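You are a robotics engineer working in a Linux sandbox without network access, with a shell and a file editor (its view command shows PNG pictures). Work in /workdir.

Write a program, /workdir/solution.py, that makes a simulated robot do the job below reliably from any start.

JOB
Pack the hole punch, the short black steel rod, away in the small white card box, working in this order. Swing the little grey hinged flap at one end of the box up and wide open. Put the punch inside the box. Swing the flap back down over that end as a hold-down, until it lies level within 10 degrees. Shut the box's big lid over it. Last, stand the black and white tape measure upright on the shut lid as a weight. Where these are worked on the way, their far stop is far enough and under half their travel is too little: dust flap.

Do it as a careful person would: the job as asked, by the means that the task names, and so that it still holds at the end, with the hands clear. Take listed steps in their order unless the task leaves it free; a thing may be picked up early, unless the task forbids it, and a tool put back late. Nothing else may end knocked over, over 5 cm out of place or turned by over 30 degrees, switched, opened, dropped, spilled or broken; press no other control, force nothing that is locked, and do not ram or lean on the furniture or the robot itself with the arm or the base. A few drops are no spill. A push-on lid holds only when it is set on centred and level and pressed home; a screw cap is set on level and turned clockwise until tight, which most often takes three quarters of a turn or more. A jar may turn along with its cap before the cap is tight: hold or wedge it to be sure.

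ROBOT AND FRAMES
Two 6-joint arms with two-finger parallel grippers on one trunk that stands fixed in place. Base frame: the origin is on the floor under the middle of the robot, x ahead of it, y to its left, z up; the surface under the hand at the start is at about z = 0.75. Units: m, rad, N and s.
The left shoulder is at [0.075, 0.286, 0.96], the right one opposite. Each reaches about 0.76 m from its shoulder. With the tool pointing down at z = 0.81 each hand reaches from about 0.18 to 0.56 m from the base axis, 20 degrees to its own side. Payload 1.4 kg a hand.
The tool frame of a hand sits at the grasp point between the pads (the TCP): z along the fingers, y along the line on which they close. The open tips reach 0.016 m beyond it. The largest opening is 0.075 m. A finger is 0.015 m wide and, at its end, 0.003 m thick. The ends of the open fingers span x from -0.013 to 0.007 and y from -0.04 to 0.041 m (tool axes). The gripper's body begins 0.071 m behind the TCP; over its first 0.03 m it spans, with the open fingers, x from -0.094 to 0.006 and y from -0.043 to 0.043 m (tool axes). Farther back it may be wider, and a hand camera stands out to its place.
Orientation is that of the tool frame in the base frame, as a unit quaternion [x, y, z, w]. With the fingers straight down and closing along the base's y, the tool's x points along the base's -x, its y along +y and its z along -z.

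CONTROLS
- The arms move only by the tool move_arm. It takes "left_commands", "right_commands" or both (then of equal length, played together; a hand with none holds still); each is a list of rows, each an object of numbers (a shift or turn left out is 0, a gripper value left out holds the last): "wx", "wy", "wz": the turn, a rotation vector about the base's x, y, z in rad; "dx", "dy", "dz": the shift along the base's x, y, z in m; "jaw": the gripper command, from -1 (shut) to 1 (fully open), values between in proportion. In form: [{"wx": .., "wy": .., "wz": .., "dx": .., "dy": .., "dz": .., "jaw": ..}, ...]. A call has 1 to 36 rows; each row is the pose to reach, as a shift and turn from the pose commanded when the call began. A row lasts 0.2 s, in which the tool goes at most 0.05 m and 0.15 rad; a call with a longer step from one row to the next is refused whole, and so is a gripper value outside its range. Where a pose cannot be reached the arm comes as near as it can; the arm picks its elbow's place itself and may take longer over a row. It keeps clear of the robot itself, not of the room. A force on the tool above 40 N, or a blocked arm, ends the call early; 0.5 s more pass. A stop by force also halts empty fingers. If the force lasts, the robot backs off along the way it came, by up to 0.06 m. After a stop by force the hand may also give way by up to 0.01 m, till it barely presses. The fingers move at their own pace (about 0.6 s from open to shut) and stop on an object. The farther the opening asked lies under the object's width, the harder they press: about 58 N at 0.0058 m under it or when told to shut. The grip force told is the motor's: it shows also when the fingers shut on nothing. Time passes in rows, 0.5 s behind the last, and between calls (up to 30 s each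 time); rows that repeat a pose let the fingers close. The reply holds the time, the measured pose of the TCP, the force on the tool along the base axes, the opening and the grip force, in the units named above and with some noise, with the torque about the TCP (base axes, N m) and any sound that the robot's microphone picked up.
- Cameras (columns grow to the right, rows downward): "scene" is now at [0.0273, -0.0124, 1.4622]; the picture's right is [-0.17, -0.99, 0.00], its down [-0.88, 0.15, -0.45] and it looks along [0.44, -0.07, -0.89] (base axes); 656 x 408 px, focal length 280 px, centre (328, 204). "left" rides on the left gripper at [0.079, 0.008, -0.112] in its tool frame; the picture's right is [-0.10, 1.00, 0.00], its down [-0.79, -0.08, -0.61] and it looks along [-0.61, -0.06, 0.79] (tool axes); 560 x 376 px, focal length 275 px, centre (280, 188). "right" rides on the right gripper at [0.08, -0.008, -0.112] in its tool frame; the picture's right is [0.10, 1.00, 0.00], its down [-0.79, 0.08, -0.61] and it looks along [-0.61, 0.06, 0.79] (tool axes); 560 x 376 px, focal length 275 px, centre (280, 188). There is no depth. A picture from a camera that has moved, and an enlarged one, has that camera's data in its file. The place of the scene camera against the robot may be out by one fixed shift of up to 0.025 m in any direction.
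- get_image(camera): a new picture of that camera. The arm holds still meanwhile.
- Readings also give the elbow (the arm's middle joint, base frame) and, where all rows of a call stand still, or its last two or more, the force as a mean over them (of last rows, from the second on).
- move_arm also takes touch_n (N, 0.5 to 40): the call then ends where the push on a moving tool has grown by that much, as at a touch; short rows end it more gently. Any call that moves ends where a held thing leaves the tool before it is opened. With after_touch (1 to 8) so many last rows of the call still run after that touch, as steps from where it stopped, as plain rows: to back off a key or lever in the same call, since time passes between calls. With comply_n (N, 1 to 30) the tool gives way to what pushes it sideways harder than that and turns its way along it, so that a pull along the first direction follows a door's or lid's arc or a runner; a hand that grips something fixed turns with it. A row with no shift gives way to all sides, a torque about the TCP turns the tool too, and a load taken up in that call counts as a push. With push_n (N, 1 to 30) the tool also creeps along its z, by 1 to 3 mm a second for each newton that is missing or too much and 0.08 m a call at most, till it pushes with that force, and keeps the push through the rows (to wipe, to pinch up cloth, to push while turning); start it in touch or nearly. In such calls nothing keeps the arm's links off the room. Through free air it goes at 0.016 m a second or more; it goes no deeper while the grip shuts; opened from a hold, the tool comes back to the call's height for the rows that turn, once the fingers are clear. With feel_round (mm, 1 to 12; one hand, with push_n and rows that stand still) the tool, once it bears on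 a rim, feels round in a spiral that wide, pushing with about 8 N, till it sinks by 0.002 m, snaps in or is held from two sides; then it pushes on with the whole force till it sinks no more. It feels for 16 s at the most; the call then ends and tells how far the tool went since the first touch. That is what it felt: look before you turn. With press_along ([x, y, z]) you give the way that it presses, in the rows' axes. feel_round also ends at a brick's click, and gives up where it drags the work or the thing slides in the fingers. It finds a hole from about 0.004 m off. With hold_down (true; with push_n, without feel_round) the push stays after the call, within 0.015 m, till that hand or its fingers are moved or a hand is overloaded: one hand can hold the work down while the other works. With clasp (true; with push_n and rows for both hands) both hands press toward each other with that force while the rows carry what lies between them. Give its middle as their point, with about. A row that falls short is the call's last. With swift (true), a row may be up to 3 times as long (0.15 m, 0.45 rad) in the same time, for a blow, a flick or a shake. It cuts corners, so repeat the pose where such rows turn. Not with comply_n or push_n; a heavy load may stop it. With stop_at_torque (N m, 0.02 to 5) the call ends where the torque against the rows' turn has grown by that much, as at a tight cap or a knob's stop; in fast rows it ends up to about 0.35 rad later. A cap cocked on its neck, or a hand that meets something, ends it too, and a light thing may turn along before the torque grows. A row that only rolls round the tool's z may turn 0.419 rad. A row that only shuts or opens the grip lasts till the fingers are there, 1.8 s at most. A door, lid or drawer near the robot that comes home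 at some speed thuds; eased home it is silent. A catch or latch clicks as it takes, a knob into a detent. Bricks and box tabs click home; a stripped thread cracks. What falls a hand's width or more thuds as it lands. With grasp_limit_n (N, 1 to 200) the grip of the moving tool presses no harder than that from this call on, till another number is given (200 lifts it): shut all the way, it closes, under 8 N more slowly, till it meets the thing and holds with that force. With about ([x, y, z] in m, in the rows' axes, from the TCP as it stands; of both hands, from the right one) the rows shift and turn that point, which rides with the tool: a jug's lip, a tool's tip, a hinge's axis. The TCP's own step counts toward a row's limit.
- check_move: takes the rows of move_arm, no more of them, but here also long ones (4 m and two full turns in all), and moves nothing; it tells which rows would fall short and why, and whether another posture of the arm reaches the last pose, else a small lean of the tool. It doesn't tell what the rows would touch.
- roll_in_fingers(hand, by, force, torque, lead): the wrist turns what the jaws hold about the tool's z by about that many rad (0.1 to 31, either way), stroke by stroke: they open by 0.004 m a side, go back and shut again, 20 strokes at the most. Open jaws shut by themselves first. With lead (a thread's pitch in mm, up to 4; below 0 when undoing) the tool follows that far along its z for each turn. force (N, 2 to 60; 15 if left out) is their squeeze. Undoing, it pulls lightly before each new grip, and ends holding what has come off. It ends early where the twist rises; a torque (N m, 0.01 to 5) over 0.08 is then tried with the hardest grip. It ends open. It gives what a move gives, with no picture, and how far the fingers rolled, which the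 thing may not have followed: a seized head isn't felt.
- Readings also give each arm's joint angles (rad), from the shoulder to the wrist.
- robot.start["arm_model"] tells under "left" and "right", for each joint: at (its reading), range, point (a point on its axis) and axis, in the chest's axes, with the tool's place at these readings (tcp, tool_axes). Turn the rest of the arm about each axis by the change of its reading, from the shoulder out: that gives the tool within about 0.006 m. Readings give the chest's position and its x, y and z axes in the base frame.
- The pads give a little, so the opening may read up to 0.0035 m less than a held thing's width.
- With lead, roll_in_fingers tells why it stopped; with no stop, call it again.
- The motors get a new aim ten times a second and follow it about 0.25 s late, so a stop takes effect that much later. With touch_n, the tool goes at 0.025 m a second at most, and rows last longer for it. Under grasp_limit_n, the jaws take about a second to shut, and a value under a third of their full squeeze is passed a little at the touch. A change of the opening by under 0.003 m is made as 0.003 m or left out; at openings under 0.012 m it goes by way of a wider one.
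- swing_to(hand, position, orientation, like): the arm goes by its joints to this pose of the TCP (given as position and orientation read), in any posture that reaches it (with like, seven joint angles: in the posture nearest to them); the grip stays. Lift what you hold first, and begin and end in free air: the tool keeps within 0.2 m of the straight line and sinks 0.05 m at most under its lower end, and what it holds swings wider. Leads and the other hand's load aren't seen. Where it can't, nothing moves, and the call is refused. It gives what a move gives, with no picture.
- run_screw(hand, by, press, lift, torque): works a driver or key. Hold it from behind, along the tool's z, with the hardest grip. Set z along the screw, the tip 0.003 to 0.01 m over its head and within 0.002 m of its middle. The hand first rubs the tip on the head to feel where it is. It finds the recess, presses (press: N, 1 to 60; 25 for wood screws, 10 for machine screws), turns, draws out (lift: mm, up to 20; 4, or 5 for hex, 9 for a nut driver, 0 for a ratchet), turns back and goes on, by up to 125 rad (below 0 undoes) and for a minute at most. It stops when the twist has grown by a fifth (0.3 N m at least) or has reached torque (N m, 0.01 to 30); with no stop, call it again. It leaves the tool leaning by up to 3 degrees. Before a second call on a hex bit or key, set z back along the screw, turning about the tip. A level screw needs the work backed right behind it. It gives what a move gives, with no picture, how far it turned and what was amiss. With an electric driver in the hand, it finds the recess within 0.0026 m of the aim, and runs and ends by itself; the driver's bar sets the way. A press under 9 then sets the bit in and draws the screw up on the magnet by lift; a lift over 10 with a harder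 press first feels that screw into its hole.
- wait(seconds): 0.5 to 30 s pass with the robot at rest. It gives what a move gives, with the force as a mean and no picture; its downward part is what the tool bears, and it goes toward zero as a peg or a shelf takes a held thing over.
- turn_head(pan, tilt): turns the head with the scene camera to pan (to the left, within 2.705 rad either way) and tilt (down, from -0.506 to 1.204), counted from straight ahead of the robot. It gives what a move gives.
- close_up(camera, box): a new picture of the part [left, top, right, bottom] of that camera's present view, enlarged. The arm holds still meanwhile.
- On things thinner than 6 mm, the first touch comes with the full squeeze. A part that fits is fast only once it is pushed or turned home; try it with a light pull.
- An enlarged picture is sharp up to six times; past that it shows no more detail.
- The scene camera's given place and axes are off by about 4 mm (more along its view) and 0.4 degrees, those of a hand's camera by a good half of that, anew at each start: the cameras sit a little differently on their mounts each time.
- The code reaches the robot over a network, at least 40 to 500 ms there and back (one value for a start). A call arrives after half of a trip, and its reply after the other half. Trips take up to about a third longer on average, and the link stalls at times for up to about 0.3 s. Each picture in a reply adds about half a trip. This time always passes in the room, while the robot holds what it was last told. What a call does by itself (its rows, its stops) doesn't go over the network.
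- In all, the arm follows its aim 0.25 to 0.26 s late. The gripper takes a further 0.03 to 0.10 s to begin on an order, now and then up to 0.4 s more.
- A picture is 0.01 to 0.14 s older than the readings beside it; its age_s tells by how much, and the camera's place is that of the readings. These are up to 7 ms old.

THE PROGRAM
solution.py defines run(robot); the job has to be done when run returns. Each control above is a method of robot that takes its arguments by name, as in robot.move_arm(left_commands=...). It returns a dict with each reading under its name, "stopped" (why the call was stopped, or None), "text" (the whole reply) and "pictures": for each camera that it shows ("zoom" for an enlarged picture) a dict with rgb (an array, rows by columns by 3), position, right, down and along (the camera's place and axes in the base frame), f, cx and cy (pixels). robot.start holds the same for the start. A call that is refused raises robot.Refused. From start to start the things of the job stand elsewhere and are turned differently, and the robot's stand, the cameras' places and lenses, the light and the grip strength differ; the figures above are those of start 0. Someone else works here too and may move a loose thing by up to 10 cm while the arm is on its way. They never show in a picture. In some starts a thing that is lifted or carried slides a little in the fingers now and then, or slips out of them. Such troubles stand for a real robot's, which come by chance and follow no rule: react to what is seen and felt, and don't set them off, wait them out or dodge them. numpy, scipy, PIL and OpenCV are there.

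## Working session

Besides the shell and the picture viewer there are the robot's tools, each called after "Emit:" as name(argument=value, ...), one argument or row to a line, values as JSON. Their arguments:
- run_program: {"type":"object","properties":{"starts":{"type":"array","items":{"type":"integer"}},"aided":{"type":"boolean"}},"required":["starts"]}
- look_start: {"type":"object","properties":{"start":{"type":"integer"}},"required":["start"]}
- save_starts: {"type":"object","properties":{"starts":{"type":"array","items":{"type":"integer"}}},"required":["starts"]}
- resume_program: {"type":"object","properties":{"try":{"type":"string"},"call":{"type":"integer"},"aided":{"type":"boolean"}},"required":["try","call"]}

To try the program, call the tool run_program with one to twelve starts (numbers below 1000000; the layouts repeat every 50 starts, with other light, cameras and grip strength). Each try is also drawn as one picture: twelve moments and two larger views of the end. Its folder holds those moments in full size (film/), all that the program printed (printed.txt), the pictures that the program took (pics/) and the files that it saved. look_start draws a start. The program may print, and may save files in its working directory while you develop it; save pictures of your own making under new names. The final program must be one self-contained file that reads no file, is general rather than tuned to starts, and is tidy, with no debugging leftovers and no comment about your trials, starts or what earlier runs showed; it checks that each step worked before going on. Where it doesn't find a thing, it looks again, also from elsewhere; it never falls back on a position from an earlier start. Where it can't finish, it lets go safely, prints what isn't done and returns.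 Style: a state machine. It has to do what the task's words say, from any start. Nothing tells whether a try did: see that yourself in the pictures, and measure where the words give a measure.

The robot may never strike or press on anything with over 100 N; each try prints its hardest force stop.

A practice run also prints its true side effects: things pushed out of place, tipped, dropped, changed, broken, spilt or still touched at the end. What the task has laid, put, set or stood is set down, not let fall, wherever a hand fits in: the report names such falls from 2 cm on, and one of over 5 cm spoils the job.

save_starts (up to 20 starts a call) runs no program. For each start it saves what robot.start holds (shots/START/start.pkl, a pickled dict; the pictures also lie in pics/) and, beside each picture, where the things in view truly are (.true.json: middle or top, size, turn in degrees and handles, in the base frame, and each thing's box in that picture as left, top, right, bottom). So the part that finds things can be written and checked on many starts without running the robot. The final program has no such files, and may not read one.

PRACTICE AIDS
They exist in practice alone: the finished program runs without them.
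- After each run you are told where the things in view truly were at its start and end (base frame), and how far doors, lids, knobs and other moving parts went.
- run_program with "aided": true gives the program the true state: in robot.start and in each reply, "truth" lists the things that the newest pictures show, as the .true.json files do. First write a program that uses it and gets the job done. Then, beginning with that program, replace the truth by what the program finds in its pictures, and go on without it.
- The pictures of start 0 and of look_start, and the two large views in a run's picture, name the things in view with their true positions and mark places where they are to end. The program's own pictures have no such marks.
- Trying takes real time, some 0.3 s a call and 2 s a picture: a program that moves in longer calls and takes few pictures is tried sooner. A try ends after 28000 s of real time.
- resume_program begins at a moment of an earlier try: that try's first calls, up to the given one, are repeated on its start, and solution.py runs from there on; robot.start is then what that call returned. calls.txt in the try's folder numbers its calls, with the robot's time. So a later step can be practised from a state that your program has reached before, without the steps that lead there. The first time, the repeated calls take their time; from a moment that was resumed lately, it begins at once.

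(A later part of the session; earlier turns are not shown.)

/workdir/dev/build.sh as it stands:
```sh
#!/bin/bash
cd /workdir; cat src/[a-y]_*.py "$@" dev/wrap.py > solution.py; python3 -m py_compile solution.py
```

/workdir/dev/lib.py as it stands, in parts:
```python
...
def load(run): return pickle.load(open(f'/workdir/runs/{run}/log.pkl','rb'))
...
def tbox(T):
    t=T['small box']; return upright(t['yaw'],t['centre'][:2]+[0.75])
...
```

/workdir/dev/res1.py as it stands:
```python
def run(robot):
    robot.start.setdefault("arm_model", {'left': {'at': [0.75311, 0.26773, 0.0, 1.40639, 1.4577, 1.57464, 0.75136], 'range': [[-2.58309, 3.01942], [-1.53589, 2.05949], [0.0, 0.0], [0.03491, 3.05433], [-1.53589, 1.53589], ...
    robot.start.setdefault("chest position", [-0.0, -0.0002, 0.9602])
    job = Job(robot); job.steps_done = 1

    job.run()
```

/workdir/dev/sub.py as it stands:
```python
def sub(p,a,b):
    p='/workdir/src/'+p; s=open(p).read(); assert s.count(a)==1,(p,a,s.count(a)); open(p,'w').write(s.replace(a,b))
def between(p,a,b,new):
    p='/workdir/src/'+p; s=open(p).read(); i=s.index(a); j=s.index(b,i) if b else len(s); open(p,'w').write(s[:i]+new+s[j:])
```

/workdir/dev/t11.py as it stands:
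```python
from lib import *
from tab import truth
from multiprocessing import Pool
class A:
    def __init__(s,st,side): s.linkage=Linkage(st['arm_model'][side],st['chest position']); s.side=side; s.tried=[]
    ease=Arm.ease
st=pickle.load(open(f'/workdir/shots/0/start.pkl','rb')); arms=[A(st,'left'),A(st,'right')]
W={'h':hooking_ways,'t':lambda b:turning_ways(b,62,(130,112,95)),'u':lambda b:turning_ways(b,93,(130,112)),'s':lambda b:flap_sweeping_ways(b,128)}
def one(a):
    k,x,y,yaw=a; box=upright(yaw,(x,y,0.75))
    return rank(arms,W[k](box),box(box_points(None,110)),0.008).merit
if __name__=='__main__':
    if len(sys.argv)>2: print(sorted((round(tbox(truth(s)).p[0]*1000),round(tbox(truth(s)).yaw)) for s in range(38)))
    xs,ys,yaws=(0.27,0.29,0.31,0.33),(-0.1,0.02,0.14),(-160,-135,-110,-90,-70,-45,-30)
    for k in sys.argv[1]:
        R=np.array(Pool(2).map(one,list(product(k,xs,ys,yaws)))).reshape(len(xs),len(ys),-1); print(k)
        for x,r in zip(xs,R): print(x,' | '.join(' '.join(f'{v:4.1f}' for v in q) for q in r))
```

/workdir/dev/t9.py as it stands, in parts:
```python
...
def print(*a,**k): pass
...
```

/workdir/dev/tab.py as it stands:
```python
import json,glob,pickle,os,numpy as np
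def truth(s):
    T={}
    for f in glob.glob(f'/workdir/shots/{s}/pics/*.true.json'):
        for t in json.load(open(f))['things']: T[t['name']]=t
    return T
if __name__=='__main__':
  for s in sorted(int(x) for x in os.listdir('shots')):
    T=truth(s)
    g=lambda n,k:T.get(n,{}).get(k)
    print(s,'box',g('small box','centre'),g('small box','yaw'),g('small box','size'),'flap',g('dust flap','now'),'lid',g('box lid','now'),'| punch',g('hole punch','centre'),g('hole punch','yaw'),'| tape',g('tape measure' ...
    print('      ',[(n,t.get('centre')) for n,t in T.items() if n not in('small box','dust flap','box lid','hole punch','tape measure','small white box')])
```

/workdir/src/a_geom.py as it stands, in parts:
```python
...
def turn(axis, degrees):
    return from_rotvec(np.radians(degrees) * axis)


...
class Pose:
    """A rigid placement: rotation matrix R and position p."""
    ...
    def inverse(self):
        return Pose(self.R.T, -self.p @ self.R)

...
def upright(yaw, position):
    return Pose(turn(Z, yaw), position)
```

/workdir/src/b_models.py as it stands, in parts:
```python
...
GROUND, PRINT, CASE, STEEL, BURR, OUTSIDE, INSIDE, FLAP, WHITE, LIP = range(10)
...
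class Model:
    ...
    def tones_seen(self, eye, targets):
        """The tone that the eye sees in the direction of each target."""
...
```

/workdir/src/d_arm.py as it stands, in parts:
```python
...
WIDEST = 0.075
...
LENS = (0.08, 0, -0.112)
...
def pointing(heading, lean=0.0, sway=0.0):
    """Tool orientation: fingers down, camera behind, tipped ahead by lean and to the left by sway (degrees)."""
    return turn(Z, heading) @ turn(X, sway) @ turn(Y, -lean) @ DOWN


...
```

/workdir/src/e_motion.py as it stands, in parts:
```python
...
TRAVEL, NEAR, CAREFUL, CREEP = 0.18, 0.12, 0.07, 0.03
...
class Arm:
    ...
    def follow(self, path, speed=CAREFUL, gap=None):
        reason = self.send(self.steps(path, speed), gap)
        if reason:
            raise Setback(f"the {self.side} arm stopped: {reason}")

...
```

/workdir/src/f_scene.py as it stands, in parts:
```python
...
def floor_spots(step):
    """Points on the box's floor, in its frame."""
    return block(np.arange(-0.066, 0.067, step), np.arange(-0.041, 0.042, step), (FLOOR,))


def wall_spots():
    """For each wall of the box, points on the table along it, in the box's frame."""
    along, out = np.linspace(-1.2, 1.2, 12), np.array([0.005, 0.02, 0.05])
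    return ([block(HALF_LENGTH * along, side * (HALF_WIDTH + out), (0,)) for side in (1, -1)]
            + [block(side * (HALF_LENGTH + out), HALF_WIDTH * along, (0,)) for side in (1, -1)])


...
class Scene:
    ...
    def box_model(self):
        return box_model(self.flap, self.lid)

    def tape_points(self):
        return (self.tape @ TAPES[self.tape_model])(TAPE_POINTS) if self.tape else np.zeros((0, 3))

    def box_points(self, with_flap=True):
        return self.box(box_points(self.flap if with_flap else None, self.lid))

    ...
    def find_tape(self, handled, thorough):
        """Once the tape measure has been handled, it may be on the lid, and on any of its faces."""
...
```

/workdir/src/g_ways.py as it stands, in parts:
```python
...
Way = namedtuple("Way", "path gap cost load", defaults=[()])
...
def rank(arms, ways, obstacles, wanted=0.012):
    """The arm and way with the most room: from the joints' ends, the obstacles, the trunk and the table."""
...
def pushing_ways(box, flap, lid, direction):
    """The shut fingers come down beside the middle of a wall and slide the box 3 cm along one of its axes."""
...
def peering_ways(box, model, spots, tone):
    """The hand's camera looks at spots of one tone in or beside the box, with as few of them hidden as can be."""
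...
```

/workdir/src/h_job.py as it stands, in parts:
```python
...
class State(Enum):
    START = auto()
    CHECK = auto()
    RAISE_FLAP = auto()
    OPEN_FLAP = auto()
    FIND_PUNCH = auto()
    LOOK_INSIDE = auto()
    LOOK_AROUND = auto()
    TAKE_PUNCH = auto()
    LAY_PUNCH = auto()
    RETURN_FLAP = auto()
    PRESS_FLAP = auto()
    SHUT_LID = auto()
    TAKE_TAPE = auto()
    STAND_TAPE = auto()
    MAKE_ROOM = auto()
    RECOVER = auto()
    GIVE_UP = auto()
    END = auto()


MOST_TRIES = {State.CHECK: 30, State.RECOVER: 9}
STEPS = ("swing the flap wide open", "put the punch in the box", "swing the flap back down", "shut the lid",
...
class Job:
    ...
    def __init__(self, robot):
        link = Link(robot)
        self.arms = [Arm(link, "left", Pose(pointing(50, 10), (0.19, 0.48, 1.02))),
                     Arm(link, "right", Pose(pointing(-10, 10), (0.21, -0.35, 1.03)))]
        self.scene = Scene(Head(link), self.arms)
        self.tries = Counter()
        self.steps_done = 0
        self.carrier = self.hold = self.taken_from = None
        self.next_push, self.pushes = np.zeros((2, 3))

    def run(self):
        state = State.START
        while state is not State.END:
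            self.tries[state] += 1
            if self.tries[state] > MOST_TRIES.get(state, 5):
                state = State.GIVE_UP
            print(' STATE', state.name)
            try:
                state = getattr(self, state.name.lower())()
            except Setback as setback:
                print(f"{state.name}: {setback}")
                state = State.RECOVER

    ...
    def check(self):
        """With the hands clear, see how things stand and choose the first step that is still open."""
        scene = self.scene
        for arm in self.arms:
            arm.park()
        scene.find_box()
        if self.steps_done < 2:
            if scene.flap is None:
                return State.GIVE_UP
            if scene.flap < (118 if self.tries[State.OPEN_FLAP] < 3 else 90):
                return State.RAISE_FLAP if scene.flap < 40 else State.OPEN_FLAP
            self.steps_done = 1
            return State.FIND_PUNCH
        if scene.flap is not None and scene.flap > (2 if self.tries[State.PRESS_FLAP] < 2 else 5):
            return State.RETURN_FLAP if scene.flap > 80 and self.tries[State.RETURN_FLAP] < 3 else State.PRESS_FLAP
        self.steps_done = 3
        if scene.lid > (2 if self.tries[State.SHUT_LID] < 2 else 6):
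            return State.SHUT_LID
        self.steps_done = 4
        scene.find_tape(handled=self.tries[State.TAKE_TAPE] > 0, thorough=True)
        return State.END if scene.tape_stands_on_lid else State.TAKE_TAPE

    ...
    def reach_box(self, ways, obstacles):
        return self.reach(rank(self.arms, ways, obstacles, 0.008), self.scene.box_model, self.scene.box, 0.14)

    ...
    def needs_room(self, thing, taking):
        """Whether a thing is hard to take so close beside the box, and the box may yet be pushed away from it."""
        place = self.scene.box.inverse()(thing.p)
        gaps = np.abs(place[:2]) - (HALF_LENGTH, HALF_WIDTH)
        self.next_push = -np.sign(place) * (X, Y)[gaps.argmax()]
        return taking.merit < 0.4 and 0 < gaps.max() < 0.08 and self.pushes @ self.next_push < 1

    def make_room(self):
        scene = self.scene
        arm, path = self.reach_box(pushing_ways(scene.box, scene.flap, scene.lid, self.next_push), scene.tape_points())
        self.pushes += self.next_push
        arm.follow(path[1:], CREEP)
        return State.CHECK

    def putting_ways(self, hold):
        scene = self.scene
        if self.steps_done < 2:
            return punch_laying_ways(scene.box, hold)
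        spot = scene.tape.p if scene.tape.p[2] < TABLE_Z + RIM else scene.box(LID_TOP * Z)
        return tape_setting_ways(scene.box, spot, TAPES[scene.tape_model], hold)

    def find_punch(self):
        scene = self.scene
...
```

View /workdir/dev/a.png

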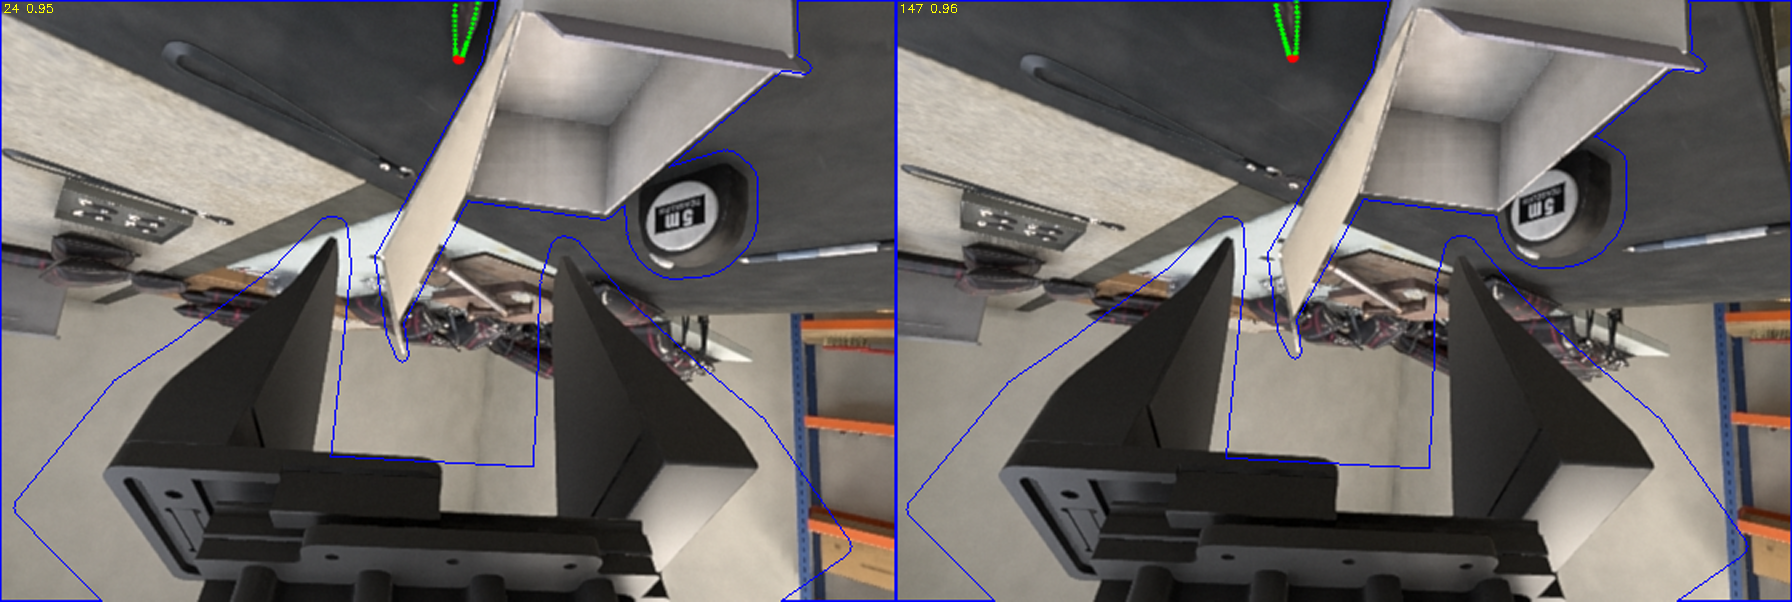

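```bash
cd /workdir; cat dev/t13.py; cat dev/t14.py; cat dev/sub.py
```

```text
from t11 import *
def one(n):
    rng=np.random.default_rng(n); T=truth(n%38); box=tbox(T); tape=sys.argv[1]=='t'
    src=np.array(T['tape measure' if tape and 'tape measure' in T else 'hole punch']['centre']); 
    if tape and src[1]<0: src=np.array([0.43,0.28,0])
    pts=TAPE_POINTS if tape else PUNCH.points; rest=RESTS[1+n%2] if tape else RESTS[0]
    while True:
        p=box.p+(src-box.p)*rng.uniform(0,1)+rng.normal(size=3)*0.035; p[2]=0.75+(0 if tape else PUNCH_RADIUS)
        th=upright(rng.uniform(0,360) if tape or n%2 else box.yaw+90*rng.integers(4),p)@rest
        q=np.abs((box.inverse()@th)(pts))[:,:2]-(0.07,0.045); g=q.max(1).min()
        if 0<g<0.02: break
    loc=box.inverse()(p); k=np.argmax(np.abs(loc[:2])-(0.07,0.045)); d=-np.sign(loc[k])*np.eye(3)[k]
    fl,lid=(None,0) if tape else (127,110); ms=[]
    for s in (0,0.03,0.045,0.06):
        b=box.shifted(box.R@d*s); ob=b(box_points(fl,lid))
        ms.append(max(rank(arms,toppled_taking_ways(th,h),ob).merit for h in tape_grips(False)) if tape else max(rank(arms,punch_taking_ways(th,l),ob).merit for l in PUNCH_LEANS))
    c=rank(arms,pushing_ways(box,fl,lid,d),th(pts),0.008); c2=rank(arms,pushing_ways(box.shifted(box.R@d*0.045),fl,lid,-d),np.zeros((0,3)),0.008)
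    return ms+[c.merit,c2.merit],(box.p[:2].round(2),round(box.yaw),(loc*1000).round(),d)
if __name__=='__main__':
    R=Pool(2).map(one,range(76)); M=np.array([r[0] for r in R]); print('feasible',(M>0).mean(0),'good',(M>0.3).mean(0))
    for m,t in R:
        if m[0]<=0 and min(m[2],m[4],m[5])<0.15: print(np.round(m,2),*t)
from al import *
import lib
from multiprocessing import Pool
C=[c for p in ('012','013','016','018') for c in cases(p) if c[2]=='TAKE_PUNCH' and c[6]]
def one(k):
    run,i,state,v,m,exp,first,old=C[k]; rng=np.random.default_rng(k); f=best=search_near(v,m,exp,FIRST_SIGHT)
    for _ in range(150):
        g=refine(v,m,best.pose.shifted(rng.normal(size=3)*0.003+rng.normal()*0.02*unit(best.pose.p-v.camera.p)),FIRST_SIGHT.slack,exp,(16,12,9,6,4,3,2,2))
        if g.evidence>best.evidence: best=g
    # robustness: perturb the expectation
    errs=[search_near(v,m,exp.shifted(rng.normal(size=3)*0.008),FIRST_SIGHT).pose.apart(best.pose)[0] for _ in range(4)]
    return run,i,round(f.score,2),round(best.score,2),round(old.apart(best.pose)[0]*1000),round(f.pose.apart(best.pose)[0]*1000),np.round(np.array(errs)*1000)
if __name__=='__main__':
    R=Pool(2).map(one,range(len(C))); print(len(R),sum((r[6]>8).sum()+(r[5]>8) for r in R))
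    for r in R:
        if max(r[4],r[5],*r[6])>8: print(*r)
def sub(p,a,b):
    p='/workdir/src/'+p; s=open(p).read(); assert s.count(a)==1,(p,a,s.count(a)); open(p,'w').write(s.replace(a,b))
def between(p,a,b,new):
    p='/workdir/src/'+p; s=open(p).read(); i=s.index(a); j=s.index(b,i) if b else len(s); open(p,'w').write(s[:i]+new+s[j:])
```

```bash
cd /workdir/dev; cat t11.py | head -20; python3 - <<'EOF'
from sub import *
between('g_ways.py','    for heading, slope in product(range(0, 360, 15), range(0, 55, 6)):','\n\ndef tape_grips','''    for heading, slope, distance in product(range(0, 360, 15), range(0, 55, 6), (0.26, 0.31, 0.36)):
        place = spots.mean(axis=0) + turn(Z, heading) @ turn(Y, -slope) @ (distance * Z)
        hidden = np.mean(model.tones_seen(place, spots) != tone)
        for glance in (24, 18):
            R = pointing(heading, slope - glance)
            yield Way([box @ Pose(R, place - R @ LENS)], WIDEST,
                      0.7 * hidden + slope / 600 + (24 - glance) / 100 + distance - 0.26)
''')
EOF
cat > t16.py <<'EOF'
from t11 import *
def one(n):
    T=truth(n); box=tbox(T); m=box_model(127,110); ob=box(box_points(127,110)); out=[]
    for spots,tone in [(floor_spots(0.01),INSIDE)]+[(s,GROUND) for s in wall_spots()]:
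        t=time.time(); c=rank(arms,peering_ways(box,m,spots,tone),ob,0.03); p=c.way.path[0]; eye=box.inverse()(p(LENS))
        out.append((c.merit,np.mean(m.tones_seen(eye,spots)!=tone),np.linalg.norm(eye-spots.mean(0)),time.time()-t))
    return out
if __name__=='__main__':
    R=np.array(Pool(2).map(one,range(38))); print(R.min(0)); print(np.median(R,0)); print(R.max(0))
EOF
python3 t16.py
```

```text
from lib import *
from tab import truth
from multiprocessing import Pool
class A:
    def __init__(s,st,side): s.linkage=Linkage(st['arm_model'][side],st['chest position']); s.side=side; s.tried=[]
    ease=Arm.ease
st=pickle.load(open(f'/workdir/shots/0/start.pkl','rb')); arms=[A(st,'left'),A(st,'right')]
W={'h':hooking_ways,'t':lambda b:turning_ways(b,62,(130,112,95)),'u':lambda b:turning_ways(b,93,(130,112)),'s':lambda b:flap_sweeping_ways(b,128)}
def one(a):
    k,x,y,yaw=a; box=upright(yaw,(x,y,0.75))
    return rank(arms,W[k](box),box(box_points(None,110)),0.008).merit
if __name__=='__main__':
    if len(sys.argv)>2: print(sorted((round(tbox(truth(s)).p[0]*1000),round(tbox(truth(s)).yaw)) for s in range(38)))
    xs,ys,yaws=(0.27,0.29,0.31,0.33),(-0.1,0.02,0.14),(-160,-135,-110,-90,-70,-45,-30)
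    for k in sys.argv[1]:
        R=np.array(Pool(2).map(one,list(product(k,xs,ys,yaws)))).reshape(len(xs),len(ys),-1); print(k)
        for x,r in zip(xs,R): print(x,' | '.join(' '.join(f'{v:4.1f}' for v in q) for q in r))
[[0.94   0.     0.26   0.2216]
 [0.5683 0.     0.26   0.211 ]
 [0.917  0.     0.26   0.2001]
 [0.93   0.     0.26   0.2034]
 [0.93   0.     0.26   0.2042]]
[[1.     0.     0.26   0.2375]
 [0.87   0.     0.31   0.2302]
 [1.     0.     0.26   0.2146]
 [0.95   0.     0.26   0.2175]
 [1.     0.     0.26   0.2185]]
[[1.     0.     0.31   0.2753]
 [0.91   0.4167 0.31   0.2516]
 [1.     0.     0.26   0.2694]
 [0.98   0.     0.26   0.2305]
 [1.     0.     0.31   0.2627]]
```

```bash
cd /workdir/dev; python3 - <<'EOF'
from sub import *
f='h_job.py'
sub(f,"    MAKE_ROOM = auto()\n","    MAKE_ROOM = auto()\n    SLIDE_BACK = auto()\n")
sub(f,"MOST_TRIES = {State.CHECK: 30, State.RECOVER: 9}","USUAL_TRIES, MORE_TRIES = 5, {State.CHECK: 36, State.RECOVER: 9, State.FIND_PUNCH: 9, State.TAKE_PUNCH: 7, State.TAKE_TAPE: 7}")
sub(f,"MOST_TRIES.get(state, 5)","MORE_TRIES.get(state, USUAL_TRIES)")
sub(f,"        self.next_push, self.pushes = np.zeros((2, 3))\n","        self.next_push, self.pushes = None, []\n")
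sub(f,"""        scene.find_tape(handled=self.tries[State.TAKE_TAPE] > 0, thorough=True)
""","""        handled = self.tries[State.TAKE_TAPE] > 0
        scene.find_tape(handled, thorough=True)
        if self.pushes and (scene.tape_stands_on_lid or not handled):
            return State.SLIDE_BACK
""")
sub(f,"and self.pushes @ self.next_push < 1","and sum(map(self.next_push.dot, self.pushes)) < 2")
between(f,"    def make_room(self):","    def putting_ways",'''    def make_room(self):
        self.slide_box(self.next_push)
        self.pushes.append(self.next_push)
        return State.CHECK

    def slide_back(self):
        self.slide_box(-self.pushes.pop())
        return State.CHECK

    def slide_box(self, direction):
        scene = self.scene
        arm, path = self.reach_box(pushing_ways(scene.box, scene.flap, scene.lid, direction), scene.tape_points())
        arm.follow(path[1:], CREEP)

''')
EOF
python3 - <<'EOF'
s=open('/workdir/dev/res1.py').read()
import pickle
L=pickle.load(open('/workdir/runs/018_start25/log.pkl','rb'))
t=[t for t in L[0][2]['truth'] if t['name']=='hole punch'][0]; print(t['centre'])
s=s.replace("job.steps_done = 1\n",f"job.steps_done = 1; job.scene.punch = upright(0, {t['centre']}); job.tries[State.TAKE_PUNCH] = 1\n"); open('/workdir/dev/res1.py','w').write(s)
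EOF
./build.sh dev/res1.py
```

```text
[0.482, -0.228, 0.756]
```

Emit:
resume_program(
  try="018_start25",
  call=78,
  aided=true,
)

```text
start 25: the program ran to its end; ended at 491 s after 204 calls; force stops 0; side effects: none; picture: runs/021_start25/film.png
truly, at the start (base frame, m): dust flap middle [0.43, -0.06, 0.812], turned to -0.0 degrees (shut -5.0, open 130.0); hole punch middle [0.482, -0.228, 0.756], turned 0.0 degrees; small white box top [0.463, -0.017, 0.753], turned -130.0 degrees; box lid middle [0.512, -0.058, 0.86], turned to 110.0 degrees (shut 0.0, open 150.0); tape measure middle [0.463, 0.188, 0.783], turned 10.0 degrees; small box middle [0.463, -0.017, 0.781], turned -130.0 degrees; marking pen middle [0.413, 0.4, 0.755], turned -90.0 degrees
truly, at the end (base frame, m): dust flap middle [0.385, -0.028, 0.811], turned to -5.0 degrees (shut -5.0, open 130.0); box lid middle [0.426, 0.008, 0.813], turned to -0.0 degrees (shut 0.0, open 150.0); tape measure middle [0.429, 0.001, 0.849], turned 0.0 degrees; small box middle [0.43, 0.002, 0.781], turned -148.0 degrees; marking pen middle [0.413, 0.4, 0.755], turned -90.0 degrees
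truly, parts that move: dust flap turns from -5 (shut) to 130 (open) degrees: -0 at the start, -5 to 129.3 on the way, -5 at the end; box lid turns from 0 (shut) to 150 (open) degrees: 110 at the start, -0 to 110.8 on the way, -0 at the end; strap end turns from -70 (shut) to 70 (open) degrees: 0 at the start, 0 to 0 on the way, 0 at the end; pouch mouth turns from 0 (shut) to 26 (open) degrees: -0 at the start, -0 to -0 on the way, -0 at the end
```

```bash
cd /workdir; grep "STATE\|BOX\|way" runs/021_start25/notes.txt | grep -v CHECK | cut -c1-100
```

```text
[0]  STATE START
[5]   BOX [0.455 0.014 0.75 ] -139.4 flap 130 lid 110 0.95 0.7666
[7]  STATE FIND_PUNCH
[10]  STATE LOOK_INSIDE
[14]  STATE LOOK_AROUND
[18]  STATE TAKE_PUNCH
[18]  STATE MAKE_ROOM
[18]   way left 1.0 0.0
[30]   BOX [0.432 0.037 0.75 ] -143.3 flap 130 lid 110 0.94 0.7508
[30]  STATE FIND_PUNCH
[32]  STATE LOOK_INSIDE
[36]  STATE LOOK_AROUND
[40]  STATE TAKE_PUNCH
[40]  STATE MAKE_ROOM
[40]   way left 1.0 0.0
[52]   BOX [0.41  0.062 0.75 ] -147.0 flap 127 lid 108 0.96 0.7556
[52]  STATE FIND_PUNCH
[54]  STATE LOOK_INSIDE
[58]  STATE LOOK_AROUND
[62]  STATE TAKE_PUNCH
[62]   way right 0.77 0.23
[78]  STATE LAY_PUNCH
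[104]   BOX [0.41  0.062 0.75 ] -147.0 flap 130 lid 108 0.96 0.7556
[104]  STATE RETURN_FLAP
[104]   way left 0.98 0.02
[120]   BOX [0.4   0.057 0.75 ] -146.9 flap 49 lid 108 0.91 0.756
[120]  STATE PRESS_FLAP
[120]   way left 1.0 0.0
[132]   BOX [0.405 0.056 0.75 ] -146.1 flap -5 lid 112 0.93 0.7483
[132]  STATE SHUT_LID
[132]   way right 0.91 0.09
[144]   BOX [0.403 0.056 0.75 ] -146.3 flap None lid 0 0.96 0.7532
[145]  STATE SLIDE_BACK
[145]   way left 1.0 0.0
[156]   BOX [0.417 0.033 0.75 ] -147.4 flap None lid 0 0.96 0.7535
[157]  STATE SLIDE_BACK
[157]   way left 1.0 0.0
[169]   BOX [0.428 0.015 0.75 ] -148.0 flap None lid 0 0.96 0.7537
[170]  STATE TAKE_TAPE
[170]   way left 1.0 0.0
[181]  STATE STAND_TAPE
[181]   way left 0.0 0.0
[203]   BOX [0.429 0.014 0.75 ] -148.0 flap None lid 0 0.95 0.7538
```

View /workdir/runs/021_start25/film.png

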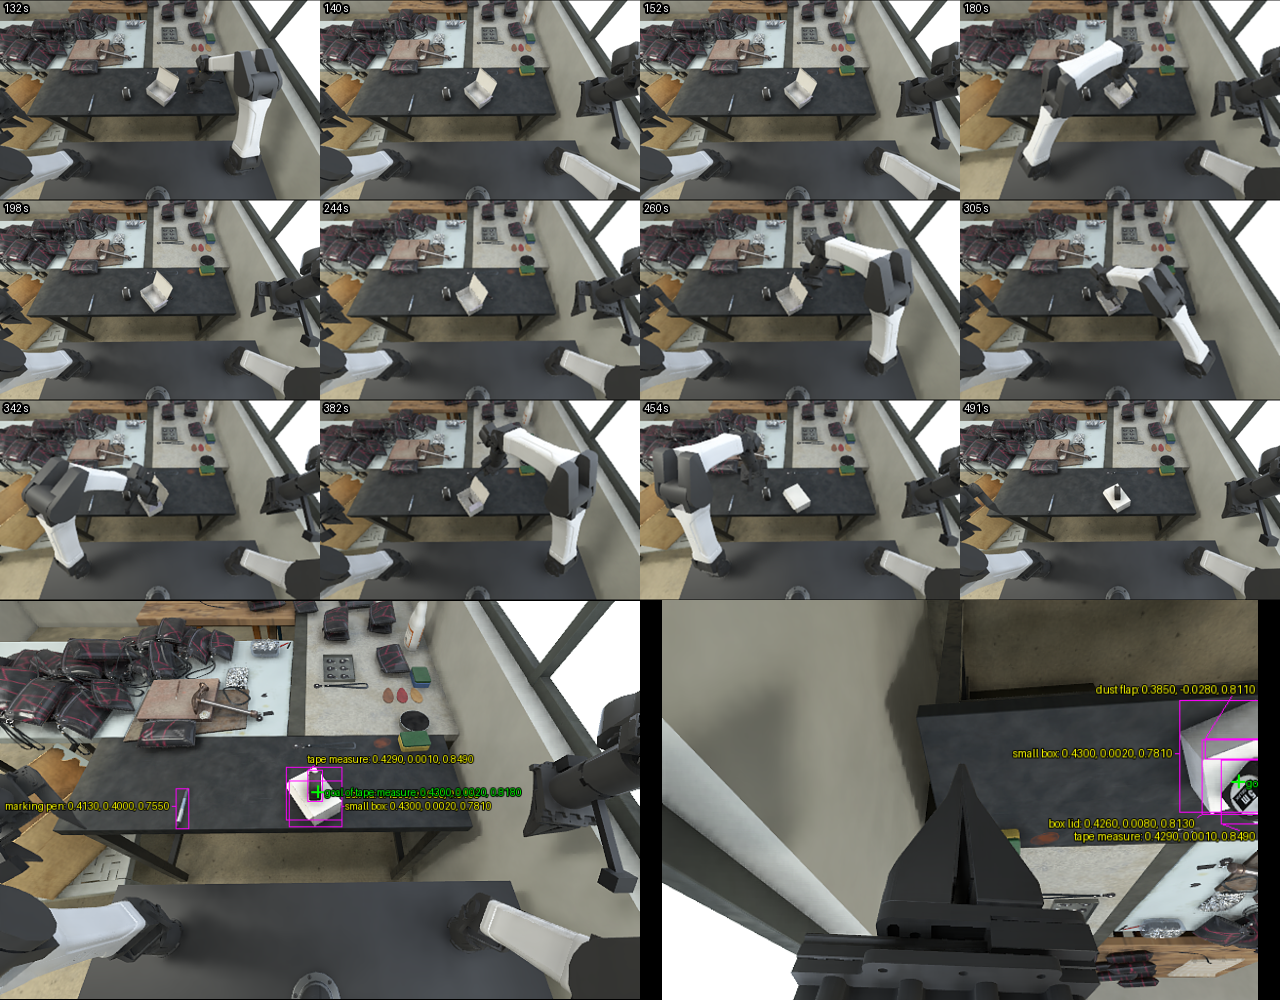

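```bash
cd /workdir; dev/build.sh
```

```text
(no output)
```

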